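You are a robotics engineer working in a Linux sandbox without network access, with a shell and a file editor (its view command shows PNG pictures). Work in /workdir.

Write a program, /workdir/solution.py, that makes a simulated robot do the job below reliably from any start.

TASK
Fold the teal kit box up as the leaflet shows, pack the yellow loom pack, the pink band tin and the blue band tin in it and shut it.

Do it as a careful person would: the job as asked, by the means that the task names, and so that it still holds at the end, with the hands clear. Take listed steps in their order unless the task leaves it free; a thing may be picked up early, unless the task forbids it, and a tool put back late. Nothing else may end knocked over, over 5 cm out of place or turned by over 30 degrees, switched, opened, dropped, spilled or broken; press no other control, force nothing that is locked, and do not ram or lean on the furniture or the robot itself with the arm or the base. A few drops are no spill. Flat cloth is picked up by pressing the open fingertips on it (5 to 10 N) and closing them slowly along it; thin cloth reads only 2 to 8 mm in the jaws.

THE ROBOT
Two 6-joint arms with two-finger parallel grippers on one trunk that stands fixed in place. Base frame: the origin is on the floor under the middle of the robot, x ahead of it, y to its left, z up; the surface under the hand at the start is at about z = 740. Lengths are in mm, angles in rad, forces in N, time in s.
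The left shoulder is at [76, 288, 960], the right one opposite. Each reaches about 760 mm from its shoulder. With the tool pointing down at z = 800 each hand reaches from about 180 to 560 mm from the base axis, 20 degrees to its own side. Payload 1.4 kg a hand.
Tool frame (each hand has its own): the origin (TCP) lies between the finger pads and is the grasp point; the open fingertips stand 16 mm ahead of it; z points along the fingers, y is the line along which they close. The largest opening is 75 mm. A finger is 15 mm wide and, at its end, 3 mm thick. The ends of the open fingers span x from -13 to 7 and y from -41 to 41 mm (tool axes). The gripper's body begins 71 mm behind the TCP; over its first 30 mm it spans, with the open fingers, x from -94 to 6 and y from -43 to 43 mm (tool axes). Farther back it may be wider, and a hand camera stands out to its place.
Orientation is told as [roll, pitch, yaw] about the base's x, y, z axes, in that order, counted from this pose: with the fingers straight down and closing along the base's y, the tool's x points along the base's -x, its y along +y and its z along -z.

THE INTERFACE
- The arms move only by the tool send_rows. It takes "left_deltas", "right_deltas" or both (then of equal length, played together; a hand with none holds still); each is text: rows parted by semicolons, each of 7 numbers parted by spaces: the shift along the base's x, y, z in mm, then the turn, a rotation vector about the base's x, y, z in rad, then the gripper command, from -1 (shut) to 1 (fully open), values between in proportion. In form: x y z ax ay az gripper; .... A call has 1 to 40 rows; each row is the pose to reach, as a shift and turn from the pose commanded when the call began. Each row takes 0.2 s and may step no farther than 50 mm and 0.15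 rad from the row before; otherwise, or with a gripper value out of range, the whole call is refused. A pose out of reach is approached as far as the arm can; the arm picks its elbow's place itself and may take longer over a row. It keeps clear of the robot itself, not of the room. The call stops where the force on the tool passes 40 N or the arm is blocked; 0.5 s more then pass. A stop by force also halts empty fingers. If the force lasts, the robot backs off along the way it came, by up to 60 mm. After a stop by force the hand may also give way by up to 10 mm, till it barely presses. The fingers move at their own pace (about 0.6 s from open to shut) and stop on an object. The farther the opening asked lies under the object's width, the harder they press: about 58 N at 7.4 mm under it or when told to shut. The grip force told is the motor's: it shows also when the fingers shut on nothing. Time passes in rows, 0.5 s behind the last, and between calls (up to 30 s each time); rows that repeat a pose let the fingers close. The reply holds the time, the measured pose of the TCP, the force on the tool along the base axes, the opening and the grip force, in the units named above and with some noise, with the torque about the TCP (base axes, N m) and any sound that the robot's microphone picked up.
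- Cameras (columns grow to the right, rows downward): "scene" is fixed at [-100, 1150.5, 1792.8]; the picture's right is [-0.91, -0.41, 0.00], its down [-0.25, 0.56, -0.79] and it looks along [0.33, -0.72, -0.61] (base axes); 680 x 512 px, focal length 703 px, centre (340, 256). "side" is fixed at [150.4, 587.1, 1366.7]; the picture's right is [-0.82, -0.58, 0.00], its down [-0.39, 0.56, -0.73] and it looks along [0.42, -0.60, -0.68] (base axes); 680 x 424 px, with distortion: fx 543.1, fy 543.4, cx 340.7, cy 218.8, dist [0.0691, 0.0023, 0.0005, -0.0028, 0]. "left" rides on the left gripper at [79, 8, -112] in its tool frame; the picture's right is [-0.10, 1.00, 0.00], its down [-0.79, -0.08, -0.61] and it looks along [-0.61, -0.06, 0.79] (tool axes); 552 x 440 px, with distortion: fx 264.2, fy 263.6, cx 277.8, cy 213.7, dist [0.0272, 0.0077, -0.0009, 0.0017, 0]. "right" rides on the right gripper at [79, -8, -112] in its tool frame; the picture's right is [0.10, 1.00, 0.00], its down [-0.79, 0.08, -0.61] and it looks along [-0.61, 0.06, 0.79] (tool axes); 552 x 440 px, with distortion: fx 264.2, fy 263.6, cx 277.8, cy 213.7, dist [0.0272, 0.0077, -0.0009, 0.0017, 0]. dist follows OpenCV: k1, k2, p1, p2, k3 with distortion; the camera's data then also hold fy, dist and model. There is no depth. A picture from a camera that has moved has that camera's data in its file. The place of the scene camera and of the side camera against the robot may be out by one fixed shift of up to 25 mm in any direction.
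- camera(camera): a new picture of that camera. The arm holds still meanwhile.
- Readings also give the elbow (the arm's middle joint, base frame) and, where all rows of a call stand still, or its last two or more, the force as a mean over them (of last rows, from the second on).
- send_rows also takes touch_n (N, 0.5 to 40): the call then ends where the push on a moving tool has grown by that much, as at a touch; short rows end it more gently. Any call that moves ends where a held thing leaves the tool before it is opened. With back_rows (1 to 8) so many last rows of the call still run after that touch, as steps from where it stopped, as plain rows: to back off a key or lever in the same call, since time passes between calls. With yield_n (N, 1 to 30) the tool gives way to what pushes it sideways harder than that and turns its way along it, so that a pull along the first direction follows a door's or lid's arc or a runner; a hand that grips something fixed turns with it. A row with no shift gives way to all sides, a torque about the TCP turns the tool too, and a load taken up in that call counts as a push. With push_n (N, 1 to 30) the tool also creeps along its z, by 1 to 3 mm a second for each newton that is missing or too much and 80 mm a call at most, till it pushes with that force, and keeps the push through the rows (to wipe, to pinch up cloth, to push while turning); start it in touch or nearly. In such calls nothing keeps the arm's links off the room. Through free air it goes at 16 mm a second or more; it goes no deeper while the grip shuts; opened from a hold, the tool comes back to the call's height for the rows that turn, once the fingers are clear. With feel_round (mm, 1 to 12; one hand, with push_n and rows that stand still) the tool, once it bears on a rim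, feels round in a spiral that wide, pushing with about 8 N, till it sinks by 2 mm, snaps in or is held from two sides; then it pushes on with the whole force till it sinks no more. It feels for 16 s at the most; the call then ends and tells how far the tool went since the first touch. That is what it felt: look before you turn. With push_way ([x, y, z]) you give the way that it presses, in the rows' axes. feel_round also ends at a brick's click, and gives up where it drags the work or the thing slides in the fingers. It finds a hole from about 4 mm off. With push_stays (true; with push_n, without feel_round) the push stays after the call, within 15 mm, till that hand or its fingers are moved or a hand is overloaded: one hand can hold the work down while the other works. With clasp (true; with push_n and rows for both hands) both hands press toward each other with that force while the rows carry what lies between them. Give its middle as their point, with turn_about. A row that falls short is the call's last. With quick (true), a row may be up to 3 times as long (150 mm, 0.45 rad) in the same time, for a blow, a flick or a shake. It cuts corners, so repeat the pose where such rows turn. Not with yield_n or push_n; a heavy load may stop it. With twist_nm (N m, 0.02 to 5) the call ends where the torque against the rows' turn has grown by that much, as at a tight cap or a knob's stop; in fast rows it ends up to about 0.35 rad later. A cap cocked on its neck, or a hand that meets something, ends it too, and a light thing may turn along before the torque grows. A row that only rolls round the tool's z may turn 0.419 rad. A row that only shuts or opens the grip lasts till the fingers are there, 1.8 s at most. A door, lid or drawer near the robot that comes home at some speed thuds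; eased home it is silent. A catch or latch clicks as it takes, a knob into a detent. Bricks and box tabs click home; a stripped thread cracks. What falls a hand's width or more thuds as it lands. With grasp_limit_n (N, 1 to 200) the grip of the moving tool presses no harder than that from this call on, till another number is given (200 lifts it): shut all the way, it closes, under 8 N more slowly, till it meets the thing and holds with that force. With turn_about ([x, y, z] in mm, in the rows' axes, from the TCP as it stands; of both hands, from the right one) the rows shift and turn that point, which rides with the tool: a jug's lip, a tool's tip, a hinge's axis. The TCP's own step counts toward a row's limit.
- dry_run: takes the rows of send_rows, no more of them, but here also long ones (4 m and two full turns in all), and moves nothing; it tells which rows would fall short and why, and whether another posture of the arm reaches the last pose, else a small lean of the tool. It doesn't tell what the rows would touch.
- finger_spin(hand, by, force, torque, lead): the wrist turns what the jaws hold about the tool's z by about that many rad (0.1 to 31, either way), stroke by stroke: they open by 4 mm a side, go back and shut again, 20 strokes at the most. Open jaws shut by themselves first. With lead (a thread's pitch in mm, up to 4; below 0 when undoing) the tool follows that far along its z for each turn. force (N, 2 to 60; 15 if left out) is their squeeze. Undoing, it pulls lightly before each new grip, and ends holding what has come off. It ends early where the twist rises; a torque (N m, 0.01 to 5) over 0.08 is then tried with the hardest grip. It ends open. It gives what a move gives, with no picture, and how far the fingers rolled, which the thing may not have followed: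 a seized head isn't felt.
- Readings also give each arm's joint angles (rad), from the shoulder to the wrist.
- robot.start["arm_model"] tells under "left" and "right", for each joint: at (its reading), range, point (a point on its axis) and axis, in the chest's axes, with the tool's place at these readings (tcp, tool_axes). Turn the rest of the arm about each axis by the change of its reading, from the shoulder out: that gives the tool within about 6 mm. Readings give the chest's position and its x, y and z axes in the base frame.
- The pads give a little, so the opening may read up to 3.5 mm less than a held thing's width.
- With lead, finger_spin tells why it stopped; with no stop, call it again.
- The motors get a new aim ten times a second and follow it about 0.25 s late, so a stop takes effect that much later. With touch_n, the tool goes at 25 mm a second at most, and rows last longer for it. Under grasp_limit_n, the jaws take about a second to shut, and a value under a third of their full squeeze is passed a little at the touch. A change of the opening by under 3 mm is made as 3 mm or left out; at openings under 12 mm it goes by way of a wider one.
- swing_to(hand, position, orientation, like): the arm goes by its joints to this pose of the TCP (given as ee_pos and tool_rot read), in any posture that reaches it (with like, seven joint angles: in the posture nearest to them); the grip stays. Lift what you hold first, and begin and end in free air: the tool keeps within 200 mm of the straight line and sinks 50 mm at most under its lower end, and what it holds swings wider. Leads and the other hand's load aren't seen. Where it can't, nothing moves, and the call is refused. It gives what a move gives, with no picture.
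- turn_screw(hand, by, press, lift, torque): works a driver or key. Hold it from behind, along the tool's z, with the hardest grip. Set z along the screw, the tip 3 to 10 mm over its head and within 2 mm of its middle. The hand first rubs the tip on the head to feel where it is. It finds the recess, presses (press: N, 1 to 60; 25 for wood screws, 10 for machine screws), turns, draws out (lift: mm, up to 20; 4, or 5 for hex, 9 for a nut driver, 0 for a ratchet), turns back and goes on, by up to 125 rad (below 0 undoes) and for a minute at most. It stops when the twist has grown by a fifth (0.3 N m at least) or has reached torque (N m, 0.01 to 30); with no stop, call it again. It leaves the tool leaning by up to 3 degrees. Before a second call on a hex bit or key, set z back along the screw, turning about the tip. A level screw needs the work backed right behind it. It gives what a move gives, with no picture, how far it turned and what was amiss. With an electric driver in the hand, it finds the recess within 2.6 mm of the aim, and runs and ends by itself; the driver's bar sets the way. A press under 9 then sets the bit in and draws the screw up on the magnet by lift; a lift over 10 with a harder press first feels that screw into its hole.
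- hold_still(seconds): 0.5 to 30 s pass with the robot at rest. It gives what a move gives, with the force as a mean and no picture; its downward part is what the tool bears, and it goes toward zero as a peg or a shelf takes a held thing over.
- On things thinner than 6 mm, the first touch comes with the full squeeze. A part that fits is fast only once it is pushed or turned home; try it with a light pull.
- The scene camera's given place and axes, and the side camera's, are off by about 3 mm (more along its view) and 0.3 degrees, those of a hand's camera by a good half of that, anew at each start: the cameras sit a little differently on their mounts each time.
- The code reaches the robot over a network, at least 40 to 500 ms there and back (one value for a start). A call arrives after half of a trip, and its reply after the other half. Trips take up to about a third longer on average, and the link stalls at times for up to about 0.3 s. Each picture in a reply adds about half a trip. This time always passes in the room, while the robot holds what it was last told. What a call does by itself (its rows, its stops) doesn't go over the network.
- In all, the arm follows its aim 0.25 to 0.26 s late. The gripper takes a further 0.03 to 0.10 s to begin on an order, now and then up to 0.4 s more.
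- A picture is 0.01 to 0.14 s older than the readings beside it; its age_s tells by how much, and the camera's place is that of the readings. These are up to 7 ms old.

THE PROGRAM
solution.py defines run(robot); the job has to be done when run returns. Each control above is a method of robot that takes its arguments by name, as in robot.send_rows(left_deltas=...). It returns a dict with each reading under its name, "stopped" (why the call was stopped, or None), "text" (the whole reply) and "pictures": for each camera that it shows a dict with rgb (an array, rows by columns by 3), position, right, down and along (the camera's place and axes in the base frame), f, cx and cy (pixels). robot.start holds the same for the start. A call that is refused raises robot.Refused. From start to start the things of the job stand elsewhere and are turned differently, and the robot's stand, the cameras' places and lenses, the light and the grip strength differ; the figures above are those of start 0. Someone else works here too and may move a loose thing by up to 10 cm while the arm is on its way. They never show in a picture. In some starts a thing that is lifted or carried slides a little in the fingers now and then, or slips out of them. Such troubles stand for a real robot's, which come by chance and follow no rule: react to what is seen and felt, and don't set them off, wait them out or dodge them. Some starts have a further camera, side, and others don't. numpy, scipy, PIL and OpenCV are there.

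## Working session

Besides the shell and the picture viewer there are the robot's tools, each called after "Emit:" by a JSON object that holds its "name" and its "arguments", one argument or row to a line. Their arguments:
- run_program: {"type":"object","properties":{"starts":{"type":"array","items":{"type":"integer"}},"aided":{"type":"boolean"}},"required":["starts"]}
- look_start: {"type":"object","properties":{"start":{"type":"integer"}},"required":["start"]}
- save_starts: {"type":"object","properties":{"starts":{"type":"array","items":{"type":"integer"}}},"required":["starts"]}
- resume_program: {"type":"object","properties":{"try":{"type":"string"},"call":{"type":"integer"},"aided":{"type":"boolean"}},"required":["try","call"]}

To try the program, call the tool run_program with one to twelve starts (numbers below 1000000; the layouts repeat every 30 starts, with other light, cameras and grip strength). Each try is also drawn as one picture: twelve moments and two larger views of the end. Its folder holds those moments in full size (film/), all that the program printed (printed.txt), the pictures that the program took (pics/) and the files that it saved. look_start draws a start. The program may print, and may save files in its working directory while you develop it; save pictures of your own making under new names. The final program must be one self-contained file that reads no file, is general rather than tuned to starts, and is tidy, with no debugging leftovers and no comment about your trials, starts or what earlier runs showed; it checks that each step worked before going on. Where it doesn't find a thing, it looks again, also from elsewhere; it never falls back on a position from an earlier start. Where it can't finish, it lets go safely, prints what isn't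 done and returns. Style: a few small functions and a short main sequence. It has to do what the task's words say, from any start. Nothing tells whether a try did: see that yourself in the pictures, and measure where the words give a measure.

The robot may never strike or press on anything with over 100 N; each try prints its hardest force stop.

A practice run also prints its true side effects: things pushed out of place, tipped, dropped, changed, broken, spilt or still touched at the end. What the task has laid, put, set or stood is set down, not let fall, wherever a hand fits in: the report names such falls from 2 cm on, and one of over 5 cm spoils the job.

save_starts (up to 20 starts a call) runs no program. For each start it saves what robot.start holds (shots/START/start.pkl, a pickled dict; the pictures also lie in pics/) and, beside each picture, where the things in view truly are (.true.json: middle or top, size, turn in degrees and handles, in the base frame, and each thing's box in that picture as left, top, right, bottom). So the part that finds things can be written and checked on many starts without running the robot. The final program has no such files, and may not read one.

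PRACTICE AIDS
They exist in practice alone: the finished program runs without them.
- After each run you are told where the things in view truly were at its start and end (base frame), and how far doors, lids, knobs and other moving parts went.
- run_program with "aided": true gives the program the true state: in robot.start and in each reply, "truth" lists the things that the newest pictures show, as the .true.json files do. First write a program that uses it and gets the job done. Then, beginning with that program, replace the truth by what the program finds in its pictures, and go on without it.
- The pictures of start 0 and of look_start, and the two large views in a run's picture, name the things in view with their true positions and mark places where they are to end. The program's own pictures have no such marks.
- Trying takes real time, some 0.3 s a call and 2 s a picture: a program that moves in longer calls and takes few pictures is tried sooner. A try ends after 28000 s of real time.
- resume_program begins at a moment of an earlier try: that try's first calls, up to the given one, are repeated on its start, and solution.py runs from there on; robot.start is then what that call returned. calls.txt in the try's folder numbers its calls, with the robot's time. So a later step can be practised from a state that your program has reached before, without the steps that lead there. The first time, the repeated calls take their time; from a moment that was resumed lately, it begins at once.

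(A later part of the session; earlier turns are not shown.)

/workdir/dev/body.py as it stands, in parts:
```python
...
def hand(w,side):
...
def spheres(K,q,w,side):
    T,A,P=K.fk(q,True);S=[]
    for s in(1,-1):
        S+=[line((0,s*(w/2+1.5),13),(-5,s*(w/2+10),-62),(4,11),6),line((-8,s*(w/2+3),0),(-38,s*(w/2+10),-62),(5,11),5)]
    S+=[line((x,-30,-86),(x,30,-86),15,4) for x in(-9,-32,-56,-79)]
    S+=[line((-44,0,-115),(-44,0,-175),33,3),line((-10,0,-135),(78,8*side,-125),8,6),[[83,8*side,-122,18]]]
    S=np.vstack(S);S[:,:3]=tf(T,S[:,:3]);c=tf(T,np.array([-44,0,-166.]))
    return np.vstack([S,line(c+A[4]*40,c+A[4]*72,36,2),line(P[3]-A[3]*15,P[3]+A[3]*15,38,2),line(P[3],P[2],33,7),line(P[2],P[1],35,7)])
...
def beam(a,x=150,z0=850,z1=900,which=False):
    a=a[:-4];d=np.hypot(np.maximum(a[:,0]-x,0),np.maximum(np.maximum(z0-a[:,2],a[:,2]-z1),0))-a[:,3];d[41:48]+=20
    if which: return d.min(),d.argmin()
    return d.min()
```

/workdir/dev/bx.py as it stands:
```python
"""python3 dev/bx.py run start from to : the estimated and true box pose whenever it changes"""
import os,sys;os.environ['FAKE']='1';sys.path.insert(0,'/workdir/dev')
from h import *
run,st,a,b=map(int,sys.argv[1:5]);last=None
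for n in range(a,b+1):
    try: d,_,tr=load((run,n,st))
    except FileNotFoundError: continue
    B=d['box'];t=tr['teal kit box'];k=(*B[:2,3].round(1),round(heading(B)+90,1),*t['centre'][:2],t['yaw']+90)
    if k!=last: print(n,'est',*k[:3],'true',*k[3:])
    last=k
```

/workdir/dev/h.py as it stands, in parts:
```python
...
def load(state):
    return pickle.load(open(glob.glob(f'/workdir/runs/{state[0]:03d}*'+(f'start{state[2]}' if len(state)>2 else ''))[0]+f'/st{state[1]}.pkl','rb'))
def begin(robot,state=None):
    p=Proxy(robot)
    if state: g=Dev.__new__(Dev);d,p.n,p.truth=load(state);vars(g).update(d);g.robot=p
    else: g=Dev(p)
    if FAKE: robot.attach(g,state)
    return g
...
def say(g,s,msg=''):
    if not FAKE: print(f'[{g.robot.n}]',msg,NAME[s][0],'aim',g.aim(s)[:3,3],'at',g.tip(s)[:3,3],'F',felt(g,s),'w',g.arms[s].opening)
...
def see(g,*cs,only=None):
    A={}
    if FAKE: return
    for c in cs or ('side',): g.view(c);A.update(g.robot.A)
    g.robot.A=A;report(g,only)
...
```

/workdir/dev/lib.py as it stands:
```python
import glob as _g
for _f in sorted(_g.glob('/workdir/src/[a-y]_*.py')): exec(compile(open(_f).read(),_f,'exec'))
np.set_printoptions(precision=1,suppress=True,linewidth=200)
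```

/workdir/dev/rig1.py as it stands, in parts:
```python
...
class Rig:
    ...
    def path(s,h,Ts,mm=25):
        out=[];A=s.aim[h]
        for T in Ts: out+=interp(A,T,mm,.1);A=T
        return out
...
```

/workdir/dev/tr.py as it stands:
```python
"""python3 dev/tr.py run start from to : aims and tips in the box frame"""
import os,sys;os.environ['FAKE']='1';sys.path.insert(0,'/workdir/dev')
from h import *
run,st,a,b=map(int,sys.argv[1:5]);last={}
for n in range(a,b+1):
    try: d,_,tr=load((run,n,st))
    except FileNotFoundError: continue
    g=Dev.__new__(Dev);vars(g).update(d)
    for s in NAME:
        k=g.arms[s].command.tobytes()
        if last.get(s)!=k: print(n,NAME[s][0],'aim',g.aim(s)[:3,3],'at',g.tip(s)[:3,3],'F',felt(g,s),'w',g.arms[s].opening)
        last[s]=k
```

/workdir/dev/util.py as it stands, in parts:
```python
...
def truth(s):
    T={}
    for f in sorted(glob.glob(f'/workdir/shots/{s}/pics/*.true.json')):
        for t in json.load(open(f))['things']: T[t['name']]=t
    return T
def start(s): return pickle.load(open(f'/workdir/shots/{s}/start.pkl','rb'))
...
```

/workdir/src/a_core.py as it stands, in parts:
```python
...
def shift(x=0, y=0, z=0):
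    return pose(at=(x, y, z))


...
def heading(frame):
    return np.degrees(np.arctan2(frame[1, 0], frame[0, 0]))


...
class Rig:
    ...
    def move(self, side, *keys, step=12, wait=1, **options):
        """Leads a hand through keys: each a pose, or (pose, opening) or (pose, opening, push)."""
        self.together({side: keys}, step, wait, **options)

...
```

View /workdir/pics/a.png

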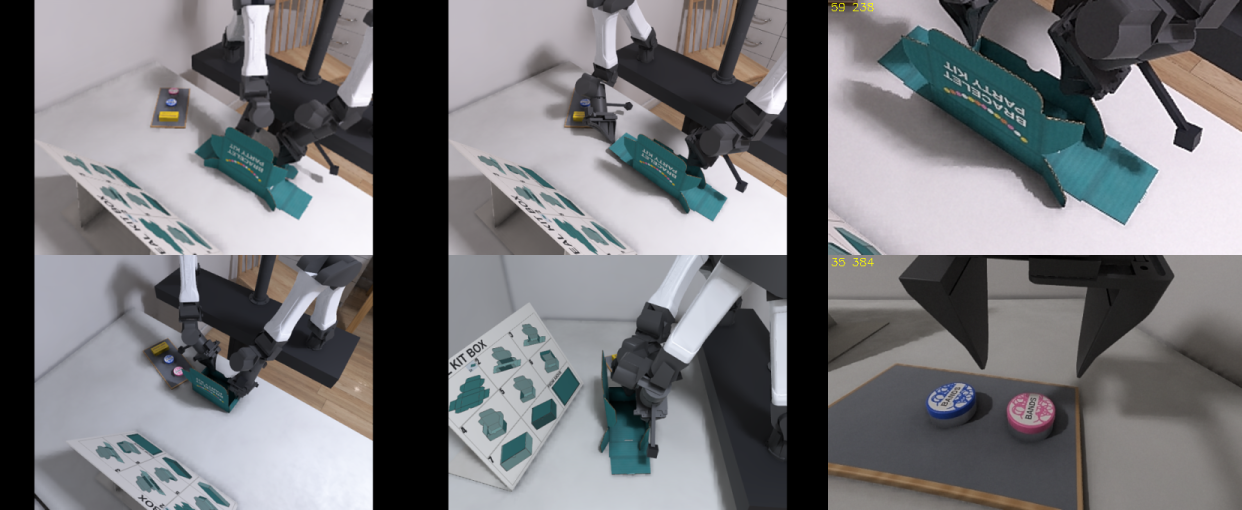

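```bash
cd /workdir && cp solution.py dev/full.py && cat > solution.py <<'E'
import sys;sys.path.insert(0,'/workdir/dev')
from h import *
def F(g): print({k:np.round(v,1) for k,v in g.robot.last.items() if k.endswith('wrist_force')})
def run(robot):
    g=begin(robot,(105,326,27))
    def outer(x, z, out, width, up=0):
        return hand(x, -4, z, 0, out, 31) @ shift(0, width / 2), width, (0, 0, up)
    see(g,'scene','left','right')
    for k in (outer(87, 22, 3, 20),outer(87, 22, -3, 17), outer(87, 22, 4, 12, 0.5), outer(86.5, 22, 12, 0, 0.5), outer(84, 22, 0, 0, -2)):
        g.move(LEFT,k,step=6);say(g,LEFT);say(g,RIGHT);F(g);see(g,'scene')
E
cat dev/body.py; python3 - <<'E'
import sys,os;os.environ['FAKE']='1';sys.path.insert(0,'/workdir/dev')
from h import *
for r in ((105,326,27),(105,242,59)):
    d,n,t=load(r)
    print(d['box'][:3,3],[(k,v['centre']) for k,v in t.items() if 'fold' not in k and 'centre' in v and len(k)<18])
E
```

```text
import numpy as np,cv2
from kin import *
from util import proj,camT
from scipy.spatial import ConvexHull
def boxp(x,y,z): return np.array([[a,b,c] for a in x for b in y for c in z],float)
def cyl(a,b,r,n=10):
    a,b=np.array(a,float),np.array(b,float);d=(b-a)/np.linalg.norm(b-a);u=np.cross(d,[.3,.5,.8]);u/=np.linalg.norm(u);v=np.cross(d,u)
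    c=r*(np.cos(t:=np.arange(n)*2*np.pi/n)[:,None]*u+np.sin(t)[:,None]*v);return np.vstack([a+c,b+c])
def hand(w,side):
    out={}
    for s in(1,-1):
        F=np.vstack([boxp((-5,6),(0,3),(16,)),boxp((-45,6),(0,22),(-60,)),boxp((-45,6),(0,22),(-71,))]);F[:,1]=(F[:,1]+w/2)*s;out['f%d'%s]=F
    out['palm']=boxp((-94,6),(-43,43),(-71,-101))
    out['motor']=cyl((-44,0,-100),(-44,0,-150),33)
    out['rod']=cyl((-15,0,-112),(80,8*side,-116),7)
    out['cam']=boxp((68,96),(8*side-12,8*side+12),(-128,-104))
    return out
def draw(im,p,C,parts,col):
    for V in parts:
        uv=proj(p,C,V).astype(np.float32);cv2.polylines(im,[(cv2.convexHull(uv)*16).astype(np.int32)],True,col,1,cv2.LINE_AA,4)
def tf(T,V): return V@T[:3,:3].T+T[:3,3]
def line(a,b,r,n): return np.c_[np.linspace(a,b,n),np.linspace(*(r if np.ndim(r) else (r,r)),n)]
def spheres(K,q,w,side):
    T,A,P=K.fk(q,True);S=[]
    for s in(1,-1):
        S+=[line((0,s*(w/2+1.5),13),(-5,s*(w/2+10),-62),(4,11),6),line((-8,s*(w/2+3),0),(-38,s*(w/2+10),-62),(5,11),5)]
    S+=[line((x,-30,-86),(x,30,-86),15,4) for x in(-9,-32,-56,-79)]
    S+=[line((-44,0,-115),(-44,0,-175),33,3),line((-10,0,-135),(78,8*side,-125),8,6),[[83,8*side,-122,18]]]
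    S=np.vstack(S);S[:,:3]=tf(T,S[:,:3]);c=tf(T,np.array([-44,0,-166.]))
    return np.vstack([S,line(c+A[4]*40,c+A[4]*72,36,2),line(P[3]-A[3]*15,P[3]+A[3]*15,38,2),line(P[3],P[2],33,7),line(P[2],P[1],35,7)])
def gap(a,b): return (np.linalg.norm(a[:,None,:3]-b[None,:,:3],axis=2)-a[:,3:]-b[:,3]).min()
def beam(a,x=150,z0=850,z1=900,which=False):
    a=a[:-4];d=np.hypot(np.maximum(a[:,0]-x,0),np.maximum(np.maximum(z0-a[:,2],a[:,2]-z1),0))-a[:,3];d[41:48]+=20
    if which: return d.min(),d.argmin()
    return d.min()
[390.2  90.3 740. ] [('teal kit box', [390.0, 91.0, 741.0]), ('yellow loom pack', [373.0, -230.0, 758.0]), ('pink band tin', [420.0, -88.0, 757.0]), ('blue band tin', [396.0, -158.0, 757.0]), ('party goods board', [396.0, -158.0, 744.0]), ('teal kit box lid', [443.0, 92.0, 841.0])]
[380.3  73.6 740. ] [('teal kit box', [381.0, 75.0, 741.0]), ('yellow loom pack', [407.0, -291.0, 758.0]), ('pink band tin', [300.0, -395.0, 757.0]), ('blue band tin', [353.0, -343.0, 757.0]), ('party goods board', [353.0, -343.0, 744.0]), ('teal kit box lid', [450.0, 83.0, 839.0])]
```

Emit:
{"name": "resume_program", "arguments": {
  "try": "105_start27",
  "call": 326,
  "aided": true
}}

```text
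start 27: the program crashed; ended at 407 s after 11 calls; force stops 1, the hardest at 40 N; side effects: kit box front is still touched; kit box left side is still touched; kit box left inner is still touched; kit box left dust is still touched; picture: runs/106_start27/film.png
truly, at the start (base frame, mm): teal kit box middle [404.0, 126.0, 741.0], turned -92.0 degrees; yellow loom pack middle [371.0, -232.0, 758.0], turned 163.0 degrees; teal kit box inside top [408.0, 126.0, 742.0], turned -92.0 degrees; pink band tin middle [414.0, -88.0, 759.0], turned 163.0 degrees; blue band tin middle [393.0, -160.0, 759.0], turned 163.0 degrees; party goods board middle [393.0, -160.0, 745.0], turned 163.0 degrees; teal kit box front wall middle [328.0, 129.0, 741.0], turned to 0.0 degrees (shut 90.0, open 0.0); teal kit box right front ear middle [325.0, 24.0, 741.0], turned to -0.0 degrees (shut 90.0, open 0.0); teal kit box right inner wall middle [397.0, -38.0, 741.0], turned to -0.1 degrees (shut 90.0, open 0.0); teal kit box left front ear middle [334.0, 235.0, 741.0], turned to -0.0 degrees (shut 90.0, open 0.0); teal kit box right wall top middle [398.0, -12.0, 741.0], turned to -0.1 degrees (shut 90.0, open 0.0); teal kit box right outer wall middle [399.0, 16.0, 741.0], turned to 0.0 degrees (shut 90.0, open 0.0); teal kit box left outer wall middle [408.0, 237.0, 741.0], turned to -0.0 degrees (shut 90.0, open 0.0); teal kit box back wall middle [480.0, 123.0, 741.0], turned to -0.0 degrees (shut 90.0, open 0.0); teal kit box left wall top middle [409.0, 265.0, 741.0], turned to 0.0 degrees (shut 90.0, open 0.0); teal kit box right back ear middle [474.0, 18.0, 741.0], turned to -0.0 degrees (shut 90.0, open 0.0)
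truly, at the end (base frame, mm): teal kit box middle [394.0, 88.0, 742.0], turned -91.0 degrees; yellow loom pack middle [373.0, -230.0, 758.0], turned 162.0 degrees; teal kit box inside top [398.0, 88.0, 743.0], turned -91.0 degrees; pink band tin middle [420.0, -88.0, 757.0], turned 162.0 degrees; blue band tin middle [396.0, -158.0, 757.0], turned 162.0 degrees; teal kit box left inner wall middle [395.0, 165.0, 769.0], turned to 86.3 degrees (shut 90.0, open 0.0); teal kit box left outer wall middle [395.0, 174.0, 768.0], turned to 89.3 degrees (shut 90.0, open 0.0); teal kit box left wall top middle [396.0, 172.0, 793.0], turned to 83.3 degrees (shut 90.0, open 0.0); teal kit box left front ear middle [366.0, 172.0, 767.0], turned to 89.5 degrees (shut 90.0, open 0.0); teal kit box right front ear middle [365.0, 5.0, 765.0], turned to 89.4 degrees (shut 90.0, open 0.0); teal kit box left back ear middle [425.0, 172.0, 767.0], turned to 89.4 degrees (shut 90.0, open 0.0); teal kit box right wall top middle [394.0, 4.0, 791.0], turned to 91.9 degrees (shut 90.0, open 0.0); teal kit box right inner wall middle [394.0, 7.0, 767.0], turned to 87.3 degrees (shut 90.0, open 0.0); teal kit box right outer wall middle [394.0, 2.0, 767.0], turned to 89.4 degrees (shut 90.0, open 0.0); teal kit box front wall middle [343.0, 89.0, 767.0], turned to 89.5 degrees (shut 90.0, open 0.0); teal kit box right back ear middle [424.0, 4.0, 765.0], turned to 89.4 degrees (shut 90.0, open 0.0)
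truly, parts that move: teal kit box front wall turns from 90 (shut) to 0 (open) degrees: 0 at the start, 0 to 90.3 on the way, 89.5 at the end; teal kit box right front ear turns from 90 (shut) to 0 (open) degrees: -0 at the start, -0 to 172 on the way, 89.4 at the end; teal kit box right inner wall turns from 90 (shut) to 0 (open) degrees: -0.1 at the start, -0.1 to 105 on the way, 87.3 at the end; teal kit box left front ear turns from 90 (shut) to 0 (open) degrees: -0 at the start, -0 to 172 on the way, 89.5 at the end; teal kit box right wall top turns from 90 (shut) to 0 (open) degrees: -0.1 at the start, -0.3 to 93.5 on the way, 91.9 at the end; teal kit box right outer wall turns from 90 (shut) to 0 (open) degrees: 0 at the start, 0 to 90.5 on the way, 89.4 at the end; teal kit box left outer wall turns from 90 (shut) to 0 (open) degrees: -0 at the start, -0 to 89.8 on the way, 89.3 at the end; teal kit box back wall turns from 90 (shut) to 0 (open) degrees: -0 at the start, -0.1 to 156.6 on the way, 88.1 at the end
[329] box [5. 2. 0.] -2 tilt 0 fw=90 lbe=90 lfe=91 liw=52 low=90 lwt=102 rbe=89 rfe=89 riw=87 row=89 rwt=92
[331]  l aim [77.  -4.  22.5] at [73.3 -1.3 24.9] F [ 0.7 -0.1 -0.3] w 20.0
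[331]  r aim [ 53.  -51.5  38. ] at [ 58.9 -55.8  33.7] F [ -1.4   0.2 -15.3] w 1.4
{'left_wrist_force': array([-5.8,  1.4,  2.6]), 'right_wrist_force': array([-0.1, -0.2, 15.2])}
[332] box [5. 2. 0.] -2 tilt 0 fw=90 lbe=90 lfe=90 liw=56 low=90 lwt=101 rbe=89 rfe=89 riw=87 row=89 rwt=92
[334]  l aim [78.5 -4.  21.6] at [72.3 -1.1 24.3] F [ 0.9  0.4 -1. ] w 17.0
[334]  r aim [ 53.  -51.5  38. ] at [ 59.  -55.8  33.5] F [ -1.3   0.2 -15. ] w 1.4
{'left_wrist_force': array([-3.3,  2.4,  2.4]), 'right_wrist_force': array([-0.6, -0.2, 15. ])}
[335] box [5. 2. 0.] -2 tilt 0 fw=90 lbe=89 lfe=90 liw=60 low=90 lwt=101 rbe=89 rfe=89 riw=87 row=89 rwt=92
   ! 337 stopped in row 3 (right hand): the force on the tool passed its limit at 40 N (the readings are from after the stop); the commanded pose is now the measured one
Traceback (most recent call last):
  File "solution.py", line 10, in run
    g.move(LEFT,k,step=6);say(g,LEFT);say(g,RIGHT);F(g);see(g,'scene')
    ~~~~~~^^^^^^^^^^^^^^^
  File "/workdir/src/a_core.py", line 244, in move
    self.together({side: keys}, step, wait, **options)
    ~~~~~~~~~~~~~^^^^^^^^^^^^^^^^^^^^^^^^^^^^^^^^^^^^^
  File "/workdir/dev/h.py", line 36, in together
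    save(g);Rig.together(g,*a,**k);save(g)
            ~~~~~~~~~~~~^^^^^^^^^^
  File "/workdir/src/a_core.py", line 253, in together
    self.send(arms, rows[first:first + 40], options)
    ~~~~~~~~~^^^^^^^^^^^^^^^^^^^^^^^^^^^^^^^^^^^^^^^
  File "/workdir/src/a_core.py", line 295, in send
    raise Trouble(f"the move was stopped: {reply['stopped']}")
lib.Trouble: the move was stopped: stopped in row 3 (right hand): the force on the tool passed its limit at 40 N (the readings are from after the stop); the commanded pose is now the measured one
```

```bash
cd /workdir && cat > solution.py <<'E'
import sys;sys.path.insert(0,'/workdir/dev')
from h import *
def F(g): print({k:np.round(v,1) for k,v in g.robot.last.items() if k.endswith('wrist_force')})
@main
def run(robot):
    g=begin(robot,(105,242,59))
    see(g,'scene','right');print({k:v for k,v in g.robot.truth.items() if 'right inner' in k or k=='teal kit box'})
    for x in (196,190,185,178):
        g.move(RIGHT,(hand(x,-4,7,0,45,31),0),step=10);say(g,LEFT);say(g,RIGHT);F(g);see(g,'right')
E
```

```text
(no output)
```

Emit:
{"name": "resume_program", "arguments": {
  "try": "105_start59",
  "call": 242,
  "aided": true
}}

```text
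start 59: the program ran to its end; ended at 364 s after 14 calls; force stops 0; side effects: kit box front is still touched; picture: runs/107_start59/film.png
truly, at the start (base frame, mm): teal kit box middle [345.0, 20.0, 741.0], turned -99.0 degrees; yellow loom pack middle [407.0, -291.0, 758.0], turned -46.0 degrees; teal kit box inside top [349.0, 19.0, 742.0], turned -99.0 degrees; pink band tin middle [300.0, -395.0, 757.0], turned -46.0 degrees; blue band tin middle [353.0, -343.0, 757.0], turned -46.0 degrees; teal kit box front wall middle [270.0, 32.0, 741.0], turned to 0.0 degrees (shut 90.0, open 0.0); teal kit box right front ear middle [255.0, -72.0, 741.0], turned to -0.0 degrees (shut 90.0, open 0.0); teal kit box right outer wall middle [327.0, -90.0, 741.0], turned to -0.0 degrees (shut 90.0, open 0.0); teal kit box right wall top middle [323.0, -117.0, 741.0], turned to -0.0 degrees (shut 90.0, open 0.0); teal kit box right inner wall middle [319.0, -143.0, 741.0], turned to -0.0 degrees (shut 90.0, open 0.0); teal kit box left front ear middle [288.0, 136.0, 741.0], turned to -0.0 degrees (shut 90.0, open 0.0); teal kit box back wall middle [420.0, 8.0, 741.0], turned to -0.0 degrees (shut 90.0, open 0.0); teal kit box right back ear middle [402.0, -96.0, 741.0], turned to 0.0 degrees (shut 90.0, open 0.0); teal kit box left outer wall middle [362.0, 130.0, 741.0], turned to -0.0 degrees (shut 90.0, open 0.0); party goods board middle [353.0, -343.0, 744.0], turned -46.0 degrees; teal kit box left wall top middle [366.0, 157.0, 741.0], turned to -0.0 degrees (shut 90.0, open 0.0)
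truly, at the end (base frame, mm): teal kit box middle [381.0, 78.0, 750.0], turned -84.0 degrees; yellow loom pack middle [407.0, -291.0, 758.0], turned -46.0 degrees; teal kit box inside top [385.0, 79.0, 751.0], turned -84.0 degrees; blue band tin middle [353.0, -343.0, 757.0], turned -46.0 degrees; teal kit box right inner wall middle [399.0, -85.0, 762.0], turned to 0.3 degrees (shut 90.0, open 0.0); teal kit box left front ear middle [332.0, 177.0, 767.0], turned to 34.8 degrees (shut 90.0, open 0.0); teal kit box right wall top middle [396.0, -59.0, 760.0], turned to 0.6 degrees (shut 90.0, open 0.0); teal kit box front wall middle [330.0, 75.0, 776.0], turned to 87.5 degrees (shut 90.0, open 0.0); teal kit box right outer wall middle [393.0, -32.0, 758.0], turned to 0.0 degrees (shut 90.0, open 0.0); teal kit box left outer wall middle [370.0, 189.0, 743.0], turned to 3.2 degrees (shut 90.0, open 0.0); teal kit box left wall top middle [367.0, 216.0, 742.0], turned to 0.6 degrees (shut 90.0, open 0.0); teal kit box right front ear middle [361.0, -4.0, 781.0], turned to 93.1 degrees (shut 90.0, open 0.0); teal kit box left lid wing middle [421.0, 183.0, 843.0], turned to 36.0 degrees (shut 90.0, open 0.0); teal kit box back wall middle [434.0, 86.0, 773.0], turned to 86.3 degrees (shut 90.0, open 0.0); teal kit box right back ear middle [421.0, 2.0, 780.0], turned to 93.1 degrees (shut 90.0, open 0.0); teal kit box left back ear middle [432.0, 189.0, 763.0], turned to -25.2 degrees (shut 90.0, open 0.0)
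truly, parts that move: teal kit box front wall turns from 90 (shut) to 0 (open) degrees: 0 at the start, 0 to 89.8 on the way, 87.5 at the end; teal kit box right front ear turns from 90 (shut) to 0 (open) degrees: -0 at the start, -0 to 172 on the way, 93.1 at the end; teal kit box right outer wall turns from 90 (shut) to 0 (open) degrees: -0 at the start, -0 to 2.2 on the way, 0 at the end; teal kit box right wall top turns from 90 (shut) to 0 (open) degrees: -0 at the start, -0.4 to 1.3 on the way, 0.6 at the end; teal kit box right inner wall turns from 90 (shut) to 0 (open) degrees: -0 at the start, -0 to 1.2 on the way, 0.3 at the end; teal kit box left front ear turns from 90 (shut) to 0 (open) degrees: -0 at the start, -0 to 87.2 on the way, 34.8 at the end; teal kit box back wall turns from 90 (shut) to 0 (open) degrees: -0 at the start, -0 to 159.1 on the way, 86.3 at the end; teal kit box right back ear turns from 90 (shut) to 0 (open) degrees: 0 at the start, -50.4 to 172 on the way, 93.1 at the end
finished
```

```bash
cd /workdir && cat runs/107_start59/log.txt | cut -c1-700 | head -30;  python3 dev/pm.py 107:59:243 107:59:244 107:59:250
```

```text
[244] box [-3. -3.  9.] 0 tilt 5 bw=86 fw=88 lbe=-26 lfe=35 llw=36 low=3
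{'teal kit box': {'name': 'teal kit box', 'centre': [381.0, 78.0, 750.0], 'size': [171.0, 102.0, 2.0], 'yaw': -84.0, 'tilt': 5, 'foot_top_z': [741.0, 759.0]}, 'teal kit box right inner wall': {'name': 'teal kit box right inner wall', 'centre': [399.0, -85.0, 763.0], 'handles': [[401.0, -102.0, 764.0]], 'moves': 'turns', 'axis': [-0.99, -0.1, 0.03], 'pivot': [396.0, -61.0, 760.0], 'now': 0.3, 'shut_open': [90.0, 0.0]}}
[246]  l aim [ 52.9 -55.1  41.9] at [ 51.8 -53.6  42.8] F [ 0.5 -0.4  0.1] w 1.4
[246]  r aim [196.  -4.   7.] at [199.1  -2.1   8.2] F [-2.6  1.6 -2.9] w 0.0
{'left_wrist_force': array([ 0.2, -0.4,  1.1]), 'right_wrist_force': array([-0.5, -2.8,  2.3])}
[247] box [-3. -3.  9.] 0 tilt 5 bw=86 fw=88 lbe=-26 lfe=35 llw=36 low=3
[249]  l aim [ 52.9 -55.1  41.9] at [ 51.8 -53.6  42.8] F [ 0.5 -0.4  0.1] w 1.4
[249]  r aim [190.  -4.   7.] at [196.3  -1.1   8.1] F [-4.5  2.4 -4.4] w 0.0
{'left_wrist_force': array([ 0.7,  0.4, -0.2]), 'right_wrist_force': array([-1.3, -4.5,  3.9])}
[250] box [-3. -3.  9.] 0 tilt 5 bw=86 fw=88 lbe=-25 lfe=35 llw=36 low=3
[252]  l aim [ 52.9 -55.1  41.9] at [ 51.8 -53.6  42.8] F [ 0.5 -0.4  0.1] w 1.4
[252]  r aim [185.  -4.   7.] at [187.5  -1.8   8.1] F [-1.7  0.6 -1.9] w 0.0
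{'left_wrist_force': array([ 1.3, -0.3,  0. ]), 'right_wrist_force': array([-0.3, -2.6,  2.7])}
[253] box [-3. -3.  9.] 0 tilt 5 bw=86 fw=88 lbe=-25 lfe=35 llw=36 low=3 rfe=93
[255]  l aim [ 52.9 -55.1  41.9] at [ 51.8 -53.6  42.8] F [ 0.5 -0.4  0.1] w 1.4
[255]  r aim [178.  -4.   7.] at [179.   -2.9   8.2] F [-0.8  0.3 -0.7] w 0.0
{'left_wrist_force': array([ 1. , -0.7,  0.9]), 'right_wrist_force': array([-0.2, -0.9,  1.5])}
[256] box [-3. -3.  9.] 0 tilt 5 bw=86 fw=88 lbe=-25 lfe=35 llw=36 low=3 rbe=93 rfe=93
```

View /workdir/pics/a.png

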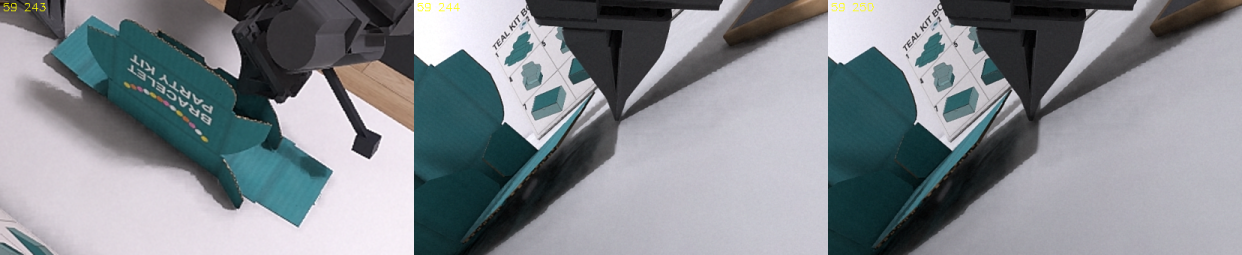

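```bash
cd /workdir; ls bak; grep -rn "76, *22, *-16\|71, *26" bak dev/*.py dev/*.txt runs/0[6-9]*/solution.py 2>/dev/null | cut -c1-260 | head; python3 dev/tr.py 105 35 234 241; python3 dev/tr.py 105 35 291 298; cat dev/ed.py dev/maps.py
```

```text
src_101
bak/src_101/f_sides.py:58:    rig.move(side, outer(84, 22, -16, 0), outer(76, 22, -16, 26), outer(71, 26, 0, 26), outer(71, 70, 5, 26), step=15, wait=0)
234 l aim [ 47.2 -59.   33. ] at [ 48.5 -56.4  35.7] F [ -1.4   0.4 -17.8] w 1.2
234 r aim [75.9 -4.  22.3] at [72.7 -3.5 24.3] F [ 0.6 -0.1 -1.6] w 24.0
236 r aim [86.5 -4.  22. ] at [83.3 -4.4 24.7] F [ 0.1  0.5 -3.1] w 5.6
238 r aim [84. -4. 22.] at [84.1 -3.8 24.2] F [ 0.9  0.8 -3.6] w 11.6
240 r aim [58.  -4.  71.1] at [67.1 -6.1 64.9] F [-1.  -0.1  0.9] w 25.6
291 l aim [75.9 -4.  22.3] at [72.5 -1.8 25.1] F [ 0.6  0.8 -3. ] w 23.6
291 r aim [ 55.4 -54.8  38. ] at [ 60.  -55.6  35.5] F [ -1.5   0.2 -16. ] w 1.2
293 l aim [88.5 -4.  22. ] at [83.3 -1.8 25.1] F [ 0.6  0.7 -3.8] w 6.0
295 l aim [84. -4. 22.] at [83.1 -3.2 24.6] F [ 1.2  0.1 -2.9] w 10.8
297 l aim [58.  -4.  71.1] at [60.7 -7.  71.1] F [-0.7  1.4 -2. ] w 26.0
def sub(p,a,b,n=None):
    p=p if '/' in p else '/workdir/src/'+p+'.py';s=open(p).read();assert a in s,(p,a);open(p,'w').write(s.replace(a,b))
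"""reach maps: maps(fn) records the keys of fn(rig) and tries them at many box poses"""
import os,sys;os.environ['FAKE']='1';sys.path.insert(0,'/workdir/dev')
from h import *
S=util.start(19);K={s:kin.Kin(S['arm_model'][NAME[s]]) for s in NAME}
class Rec(Rig):
    def __init__(g):
        g.arms={s:Arm(s,S) for s in NAME};g.box=spot(375,100);g.folds={'lid':-44};g.heard='click';g.keys={s:[] for s in NAME};g.last={s:hand(250,0,150,30,5,15) for s in NAME}
        for a in g.arms.values(): a.opening=1.2
    def aim(g,s): return g.last[s]
    tip=aim
    def together(g,keys,*a,**k):
        f=sys._getframe()
        while 'a_core' in f.f_code.co_filename or f.f_code.co_name=='together': f=f.f_back
        for s,ks in keys.items():
            for key in ks:
                T=key[0] if isinstance(key,tuple) else key
                if not np.allclose(T,g.last[s],atol=.02) and (not g.keys[s] or steps(T,g.keys[s][-1][0],12,.1)>1): g.keys[s].append((T,f.f_lineno))
                g.last[s]=T
    def settle(g,*a,**k): pass
ARM={s:Arm(s,S) for s in NAME}
def fast(s,T):
    """analytic posture"""
    a=ARM[s];q=a.q;A=a.tip()
    for k in (1,2,3): q,m=a.solve(blend(A,T,k/3)@inv(TIP),q)
    return q,m
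def margin(s,B,keys):
    a=ARM[s];best=(99,'',0);bm=999;q=None
    for T,ln in keys:
        G=B@mirrored(s,T)
        q,m=fast(s,G) if q is None else a.solve(G@inv(TIP),q)
        if m>1: q,m=fast(s,G)
        if m>1: return -99,'x',ln,0
        g=np.degrees(np.minimum(q-a.range[:,0],a.range[:,1]-q));bm=min(bm,body.beam(body.spheres(K[s],q,40,-s)))
        if g.min()<best[0]: best=(g.min(),str(g.argmin()+1),ln)
    return *best,bm
def cell(r): return '%4.0f(%s:%-3d)%s'%(*r[:3],'b%-3.0f'%r[3] if r[3]<30 and r[1]!='x' else '    ')
def keymap(name,s,keys,xs=(375,),ys=(0,80,160,240),yaws=(-15,0,15,30)):
    keys=[k if isinstance(k,tuple) else (k,i) for i,k in enumerate(keys)]
    print(name,NAME[s],'yaws',yaws)
    for x in xs:
        for y in ys: print(f'  {x} {y:4d}',*[cell(margin(s,spot(x,y,a),keys)) for a in yaws])
def maps(fn,sides=(LEFT,RIGHT),name='',**k):
    g=Rec()
    try: fn(g)
    except Trouble: pass
    for s in sides:
        if g.keys[s]: keymap(name or fn.__name__,s,g.keys[s],**k)
```

```bash
cd /workdir && for s in 30 36 41; do python3 dev/tr.py 105 $s 66 126 | head -16; python3 dev/bx.py 105 $s 66 130; done 2>&1 | cut -c1-110; python3 dev/pm.py 105:30:f11 105:36:f9 105:41:f11 105:30:83 105:36:92 105:41:83
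```

```text
66 l aim [ 85.4 -11.2 165. ] at [ 84.1  -9.6 166.1] F [-0.1 -0.1 -0.1] w 0.0
66 r aim [ 273.3 -147.9  140. ] at [ 273.4 -149.4  139. ] F [-0.1 -0.2  0.3] w 74.8
68 r aim [ 243.4 -137.5   21. ] at [ 243.5 -138.7   21.1] F [-0.1 -0.3 -0.2] w 0.0
70 r aim [ 243.4 -137.5    9. ] at [ 242.5 -139.6   11.6] F [-0.   1.  -6.4] w 0.0
72 l aim [142.  -10.   15.7] at [142.2  -9.   17.2] F [-1.1  0.4 -2.4] w 0.0
74 l aim [142.  -10.    3.7] at [143.4  -9.8   4.5] F [ -1.2   0.3 -12. ] w 0.0
76 l aim [132.5 -13.6   4.1] at [132.5 -13.6   4.1] F [ 6.9  1.5 -6.7] w 0.0
78 l aim [146.1 -13.8  70.1] at [144.7 -14.8  70.6] F [ 0.3  0.3 -0.1] w 0.0
80 r aim [ 330.7 -177.7   78.1] at [ 330.6 -177.9   78.3] F [-0.1 -0.1 -0.2] w 0.0
82 l aim [ 84.3 -10.7 165. ] at [ 85.1 -10.7 164.3] F [ 0.2 -0.1  0.1] w 0.0
85 r aim [ 266.9 -141.    21. ] at [ 266.  -141.7   22. ] F [-0.   0.2 -1.1] w 0.0
87 r aim [ 266.9 -141.     9. ] at [ 266.5 -141.7   11.2] F [-0.1  0.5 -5.4] w 0.0
89 l aim [142.  -10.   15.7] at [141.4 -11.9  14.7] F [ 0.8 -0.3  1.8] w 0.0
91 l aim [142.  -10.    3.7] at [142.9 -11.1   4.3] F [ -0.9   0.3 -15. ] w 0.0
93 l aim [138.3 -11.1   5.4] at [138.3 -11.1   5.4] F [  5.4   2.1 -14.4] w 0.0
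95 l aim [151.3 -11.8  71.7] at [149.5 -11.3  71.8] F [0.6 0.1 0.5] w 0.0
66 est 390.9 58.0 20.9 true 397.0 58.0 21.0
76 est 390.9 153.9 20.9 true 397.0 58.0 21.0
83 est 390.1 80.6 20.1 true 396.0 81.0 20.0
93 est 390.1 154.2 20.1 true 396.0 81.0 20.0
100 est 387.4 126.4 18.3 true 394.0 126.0 19.0
110 est 387.4 154.8 18.3 true 394.0 126.0 19.0
117 est 370.7 158.1 15.0 true 377.0 158.0 15.0
66 l aim [ 79.7  20.5 165. ] at [ 80.1  21.1 164.2] F [-0.  -0.3  0.8] w 0.0
66 r aim [331.4 116.  140. ] at [332.8 115.5 138.2] F [-0.2 -0.3  1.2] w 75.1
68 r aim [217.9 127.1 140. ] at [217.  126.5 140. ] F [ 0.1  0.2 -0.1] w 75.1
71 r aim [457.8 147.8 140. ] at [458.4 147.6 139. ] F [ 0.  -0.2  0.7] w 75.1
74 r aim [288.8  68.2 140. ] at [286.9  67.9 139.3] F [0.4 0.1 0.6] w 75.1
77 r aim [282.2  72.3  21. ] at [282.5  73.2  21.6] F [-0.   0.1 -0.5] w 0.0
79 r aim [282.2  72.3   9. ] at [282.8  72.1  13. ] F [-0.4  1.3 -8.4] w 0.0
81 l aim [139.7  24.5  15.6] at [139.2  24.6  15.1] F [ 0.4 -0.3  0.2] w 0.0
83 l aim [139.7  24.5   3.6] at [140.4  23.4   3.3] F [ -0.2   0.1 -10.1] w 0.0
85 l aim [132.9  26.8   4. ] at [132.9  26.8   4. ] F [ 5.4 -1.1 -8.3] w 0.0
87 l aim [145.1  24.6  70.7] at [143.2  25.1  71.2] F [0.5 0.1 0.1] w 0.0
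89 r aim [331.5  74.1  78.1] at [331.1  74.7  78.5] F [-0.1  0.3 -0.2] w 0.0
91 l aim [ 79.6  20.5 165. ] at [ 79.9  20.4 165.7] F [-0.1  0.1 -0.7] w 0.0
94 r aim [282.4  72.1  21. ] at [282.5  72.9  21.1] F [0.1 0.  0.1] w 0.0
96 r aim [282.4  72.1   9. ] at [283.   71.6  13.1] F [-0.4  1.4 -8.6] w 0.0
98 l aim [139.7  24.5  15.6] at [139.6  24.8  15.9] F [ 0.1  0.1 -0.6] w 0.0
66 est 291.4 96.2 -9.7 true 297.0 91.0 -10.0
85 est 291.4 145.0 -9.7 true 297.0 91.0 -10.0
92 est 291.3 96.3 -9.6 true 297.0 91.0 -10.0
102 est 291.3 145.0 -9.6 true 297.0 91.0 -10.0
109 est 291.9 103.3 -9.4 true 298.0 98.0 -9.0
119 est 291.9 144.9 -9.4 true 298.0 98.0 -9.0
126 est 292.8 111.0 -8.9 true 299.0 106.0 -9.0
66 l aim [ 90.4 -58.5 165. ] at [ 89.1 -58.9 165.6] F [-0.1  0.  -0.1] w 0.0
66 r aim [ 370.3 -172.2  140. ] at [ 370.4 -172.7  141.2] F [ 0.1  0.2 -1.1] w 74.9
68 r aim [ 300.  -103.5   21. ] at [ 301.6 -104.6   20. ] F [-0.2 -0.3  0.6] w 0.0
70 r aim [ 300.  -103.5    9. ] at [ 301.1 -103.9   10.5] F [-0.1  0.1 -4.1] w 0.0
72 l aim [119.9 -10.   15.7] at [120.9 -10.8  15.2] F [-0.2  0.1 -0. ] w 0.0
74 l aim [119.9 -10.    3.7] at [121.3 -10.3   5.4] F [ -1.    0.5 -11.7] w 0.0
76 l aim [111.8 -11.    6.4] at [111.8 -11.    6.4] F [  5.2   0.9 -10.5] w 0.0
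78 l aim [125.  -13.5  72.5] at [123.4 -13.7  72.7] F [ 0.4 -0.1  0.2] w 0.0
80 r aim [ 354.6 -122.4   78.1] at [ 355.6 -123.4   79.3] F [-0.2  0.2 -0.9] w 0.0
82 l aim [ 90.  -58.6 165. ] at [ 89.3 -59.5 165.6] F [-0.1  0.1 -0.5] w 0.0
85 r aim [ 310.7 -106.5   21. ] at [ 310.5 -109.2   20.8] F [-0.   0.  -0.3] w 0.0
87 r aim [ 310.7 -106.5    9. ] at [ 310.7 -108.4   10.6] F [-0.1  0.2 -4.4] w 0.0
89 l aim [115.7 -10.   15.7] at [115.5 -10.   16. ] F [-0.2 -0.   0.2] w 0.0
91 l aim [115.7 -10.    3.7] at [117.6 -11.    4.9] F [ -0.9   0.4 -15.4] w 0.0
93 l aim [111.6 -10.    5.5] at [111.6 -10.    5.5] F [  6.1   1.  -14.2] w 0.0
95 l aim [124.5 -12.6  71.7] at [122.8 -12.6  71.5] F [ 0.6 -0.2  0.3] w 0.0
66 est 436.9 149.0 12.7 true 436.0 145.0 12.0
76 est 436.9 206.4 12.7 true 436.0 145.0 12.0
83 est 437.3 160.1 12.7 true 436.0 155.0 12.0
93 est 437.3 206.4 12.7 true 436.0 155.0 12.0
100 est 437.1 185.2 11.6 true 436.0 181.0 11.0
110 est 437.1 206.3 11.6 true 436.0 181.0 11.0
117 est 443.1 212.7 12.4 true 442.0 208.0 12.0
```

View /workdir/pics/a.png

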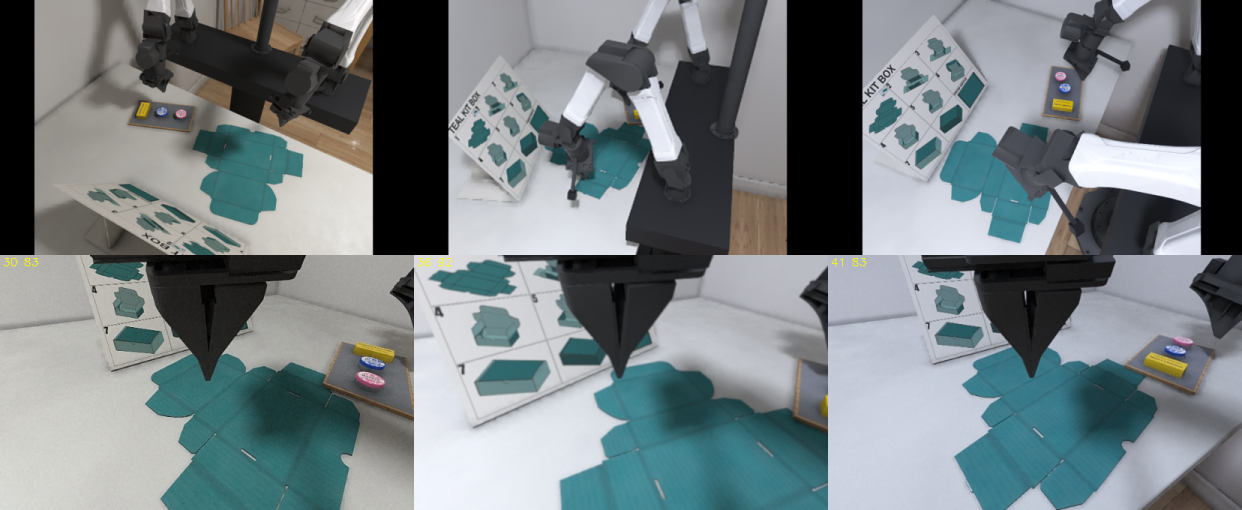

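```bash
cd /workdir && python3 - <<'E'
import sys,os;os.environ['FAKE']='1';sys.path.insert(0,'/workdir/dev')
from h import *
for st,ns in ((27,(226,228,230)),(20,(223,225,227)),(35,(193,195,197)),(59,(209,211,213))):
  S=util.start(st);K=kin.Kin(S['arm_model']['right'])
  for n in ns:
    try: d,_,tr=load((105,n,st))
    except Exception as e: continue
    a=d['arms'][RIGHT];print(st,n,d['box'][:2,3],round(heading(d['box'])+90),a.tip()[:3,3],body.beam(body.spheres(K,a.q+a.error[:6],40,-1),which=True),np.degrees(a.q))
E
grep -h "leant\|meet" runs/10[0-5]*/log.txt | cut -c1-150 | sort | uniq -c
```

```text
27 226 [375.7 182.3] 10 [394.3 129.2 756.7] (np.float64(82.96475800585188), np.int64(49)) [ 59.7  51.7  84.1  11.8 119.3  41. ]
27 228 [375.7 182.3] 10 [390.4 129.1 741.5] (np.float64(81.60451197999436), np.int64(49)) [ 59.9  53.5  84.2  10.7 118.6  41. ]
27 230 [375.7 182.3] 10 [390.4 129.1 741.5] (np.float64(81.60437678560572), np.int64(49)) [ 59.9  53.5  84.2  10.7 118.6  41. ]
20 223 [378.1  95.7] 5 [392.7  40.6 756.1] (np.float64(81.99068064812684), np.int64(49)) [ 53.8  40.9 105.6   0.8 118.2  41.4]
20 225 [378.1  95.7] 5 [387.8  41.7 741.3] (np.float64(79.73416473759801), np.int64(49)) [ 54.2  42.9 105.7  -0.6 117.5  41. ]
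20 227 [378.1  95.7] 5 [389.   40.8 741.5] (np.float64(80.81819916726994), np.int64(49)) [ 54.   42.9 105.6  -0.4 117.4  41.1]
      1    ! 205 the right forearm leant on something, up to 34 N / hardest press of base, trunk or arm so far: 33 N / stopped in row 12 (right hand): the for
      1    ! 230 the right forearm leant on something, up to 8 N
      1    ! dry right hand would fall short: row 5 (row 5: the arm would meet the other arm; short by 9.0 mm and 0.0 rad; another posture of the arm reaches Traceback (most recent call last):
  File "<stdin>", line 4, in <module>
  File "/workdir/dev/util.py", line 11, in start
    def start(s): return pickle.load(open(f'/workdir/shots/{s}/start.pkl','rb'))
                                     ~~~~^^^^^^^^^^^^^^^^^^^^^^^^^^^^^^^^^^^^^^
FileNotFoundError: [Errno 2] No such file or directory: '/workdir/shots/35/start.pkl'
```

```bash
cd /workdir && grep -h "leant" runs/105_start44/log.txt | cut -c1-400; python3 - <<'E'
import sys,os;os.environ['FAKE']='1';sys.path.insert(0,'/workdir/dev')
from h import *
for st,ns in ((27,(224,226,228,230)),(20,(223,225,227)),(44,(199,201,203))):
  S=util.start(st%30);K={s:kin.Kin(S['arm_model'][NAME[s]]) for s in NAME}
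  for n in ns:
    try: d,_,tr=load((105,n,st))
    except Exception as e: continue
    A=d['arms'];P={s:body.spheres(K[s],A[s].q+A[s].error[:6],40,-s) for s in NAME}
    D=np.linalg.norm(P[-1][:,None,:3]-P[1][None,:,:3],axis=2)-P[-1][:,3:]-P[1][:,3]
    print(st,n,d['box'][:2,3],A[-1].tip()[:3,3],A[1].tip()[:3,3],round(D.min()),np.unravel_index(D.argmin(),D.shape),P[1][[52,55,58,61,65],:3].round().tolist())
E
python3 dev/pm.py 105:27:f6 105:27:f7 105:44:f11
```

```text
   ! 205 the right forearm leant on something, up to 34 N / hardest press of base, trunk or arm so far: 33 N / stopped in row 12 (right hand): the force on the tool passed its limit at 47 N (the readings are from after the stop) 
27 224 [375.7 182.3] [340.1 254.5 906.2] [400.1  11.  808.2] 198 (np.int64(20), np.int64(37)) [[361.0, -87.0, 1044.0], [276.0, -147.0, 1114.0], [190.0, -208.0, 1184.0], [152.0, -235.0, 1109.0], [76.0, -288.0, 960.0]]
27 226 [375.7 182.3] [340.3 254.7 906.5] [394.3 129.2 756.7] 70 (np.int64(11), np.int64(37)) [[282.0, 80.0, 987.0], [228.0, -11.0, 1055.0], [175.0, -103.0, 1123.0], [140.0, -163.0, 1069.0], [70.0, -283.0, 960.0]]
27 228 [375.7 182.3] [340.4 254.7 906.6] [390.4 129.1 741.5] 74 (np.int64(11), np.int64(37)) [[281.0, 81.0, 974.0], [229.0, -9.0, 1045.0], [177.0, -99.0, 1117.0], [141.0, -160.0, 1064.0], [70.0, -283.0, 960.0]]
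27 230 [375.7 182.3] [271.4 219.  749.6] [390.4 129.1 741.5] 64 (np.int64(37), np.int64(39)) [[281.0, 81.0, 974.0], [229.0, -9.0, 1045.0], [177.0, -99.0, 1117.0], [141.0, -160.0, 1064.0], [70.0, -283.0, 960.0]]
20 223 [378.1  95.7] [341.7 174.8 905.1] [392.7  40.6 756.1] 79 (np.int64(11), np.int64(33)) [[282.0, 3.0, 985.0], [228.0, -70.0, 1072.0], [174.0, -144.0, 1159.0], [140.0, -191.0, 1093.0], [72.0, -284.0, 960.0]]
20 225 [378.1  95.7] [341.7 174.8 905.1] [387.8  41.7 741.3] 81 (np.int64(11), np.int64(37)) [[281.0, 5.0, 972.0], [229.0, -66.0, 1063.0], [177.0, -138.0, 1153.0], [142.0, -186.0, 1089.0], [72.0, -284.0, 960.0]]
20 227 [378.1  95.7] [279.6 139.6 751.1] [389.   40.8 741.5] 64 (np.int64(37), np.int64(39)) [[282.0, 5.0, 973.0], [230.0, -67.0, 1063.0], [178.0, -138.0, 1153.0], [143.0, -187.0, 1088.0], [72.0, -284.0, 960.0]]
44 199 [380.1 174.8] [341.2 250.4 904.2] [398.9   6.1 805.8] 194 (np.int64(19), np.int64(37)) [[374.0, -85.0, 1039.0], [287.0, -144.0, 1108.0], [200.0, -204.0, 1177.0], [159.0, -232.0, 1105.0], [76.0, -289.0, 960.0]]
44 201 [380.1 174.8] [341.2 250.3 904.7] [397.1 120.5 758.2] 77 (np.int64(11), np.int64(33)) [[293.0, 78.0, 984.0], [237.0, -13.0, 1052.0], [181.0, -104.0, 1119.0], [144.0, -163.0, 1066.0], [70.0, -283.0, 960.0]]
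44 203 [380.1 174.8] [341.3 250.2 904.7] [393.4 120.6 743. ] 79 (np.int64(11), np.int64(39)) [[293.0, 79.0, 971.0], [238.0, -10.0, 1042.0], [183.0, -99.0, 1112.0], [146.0, -160.0, 1061.0], [70.0, -283.0, 960.0]]
```

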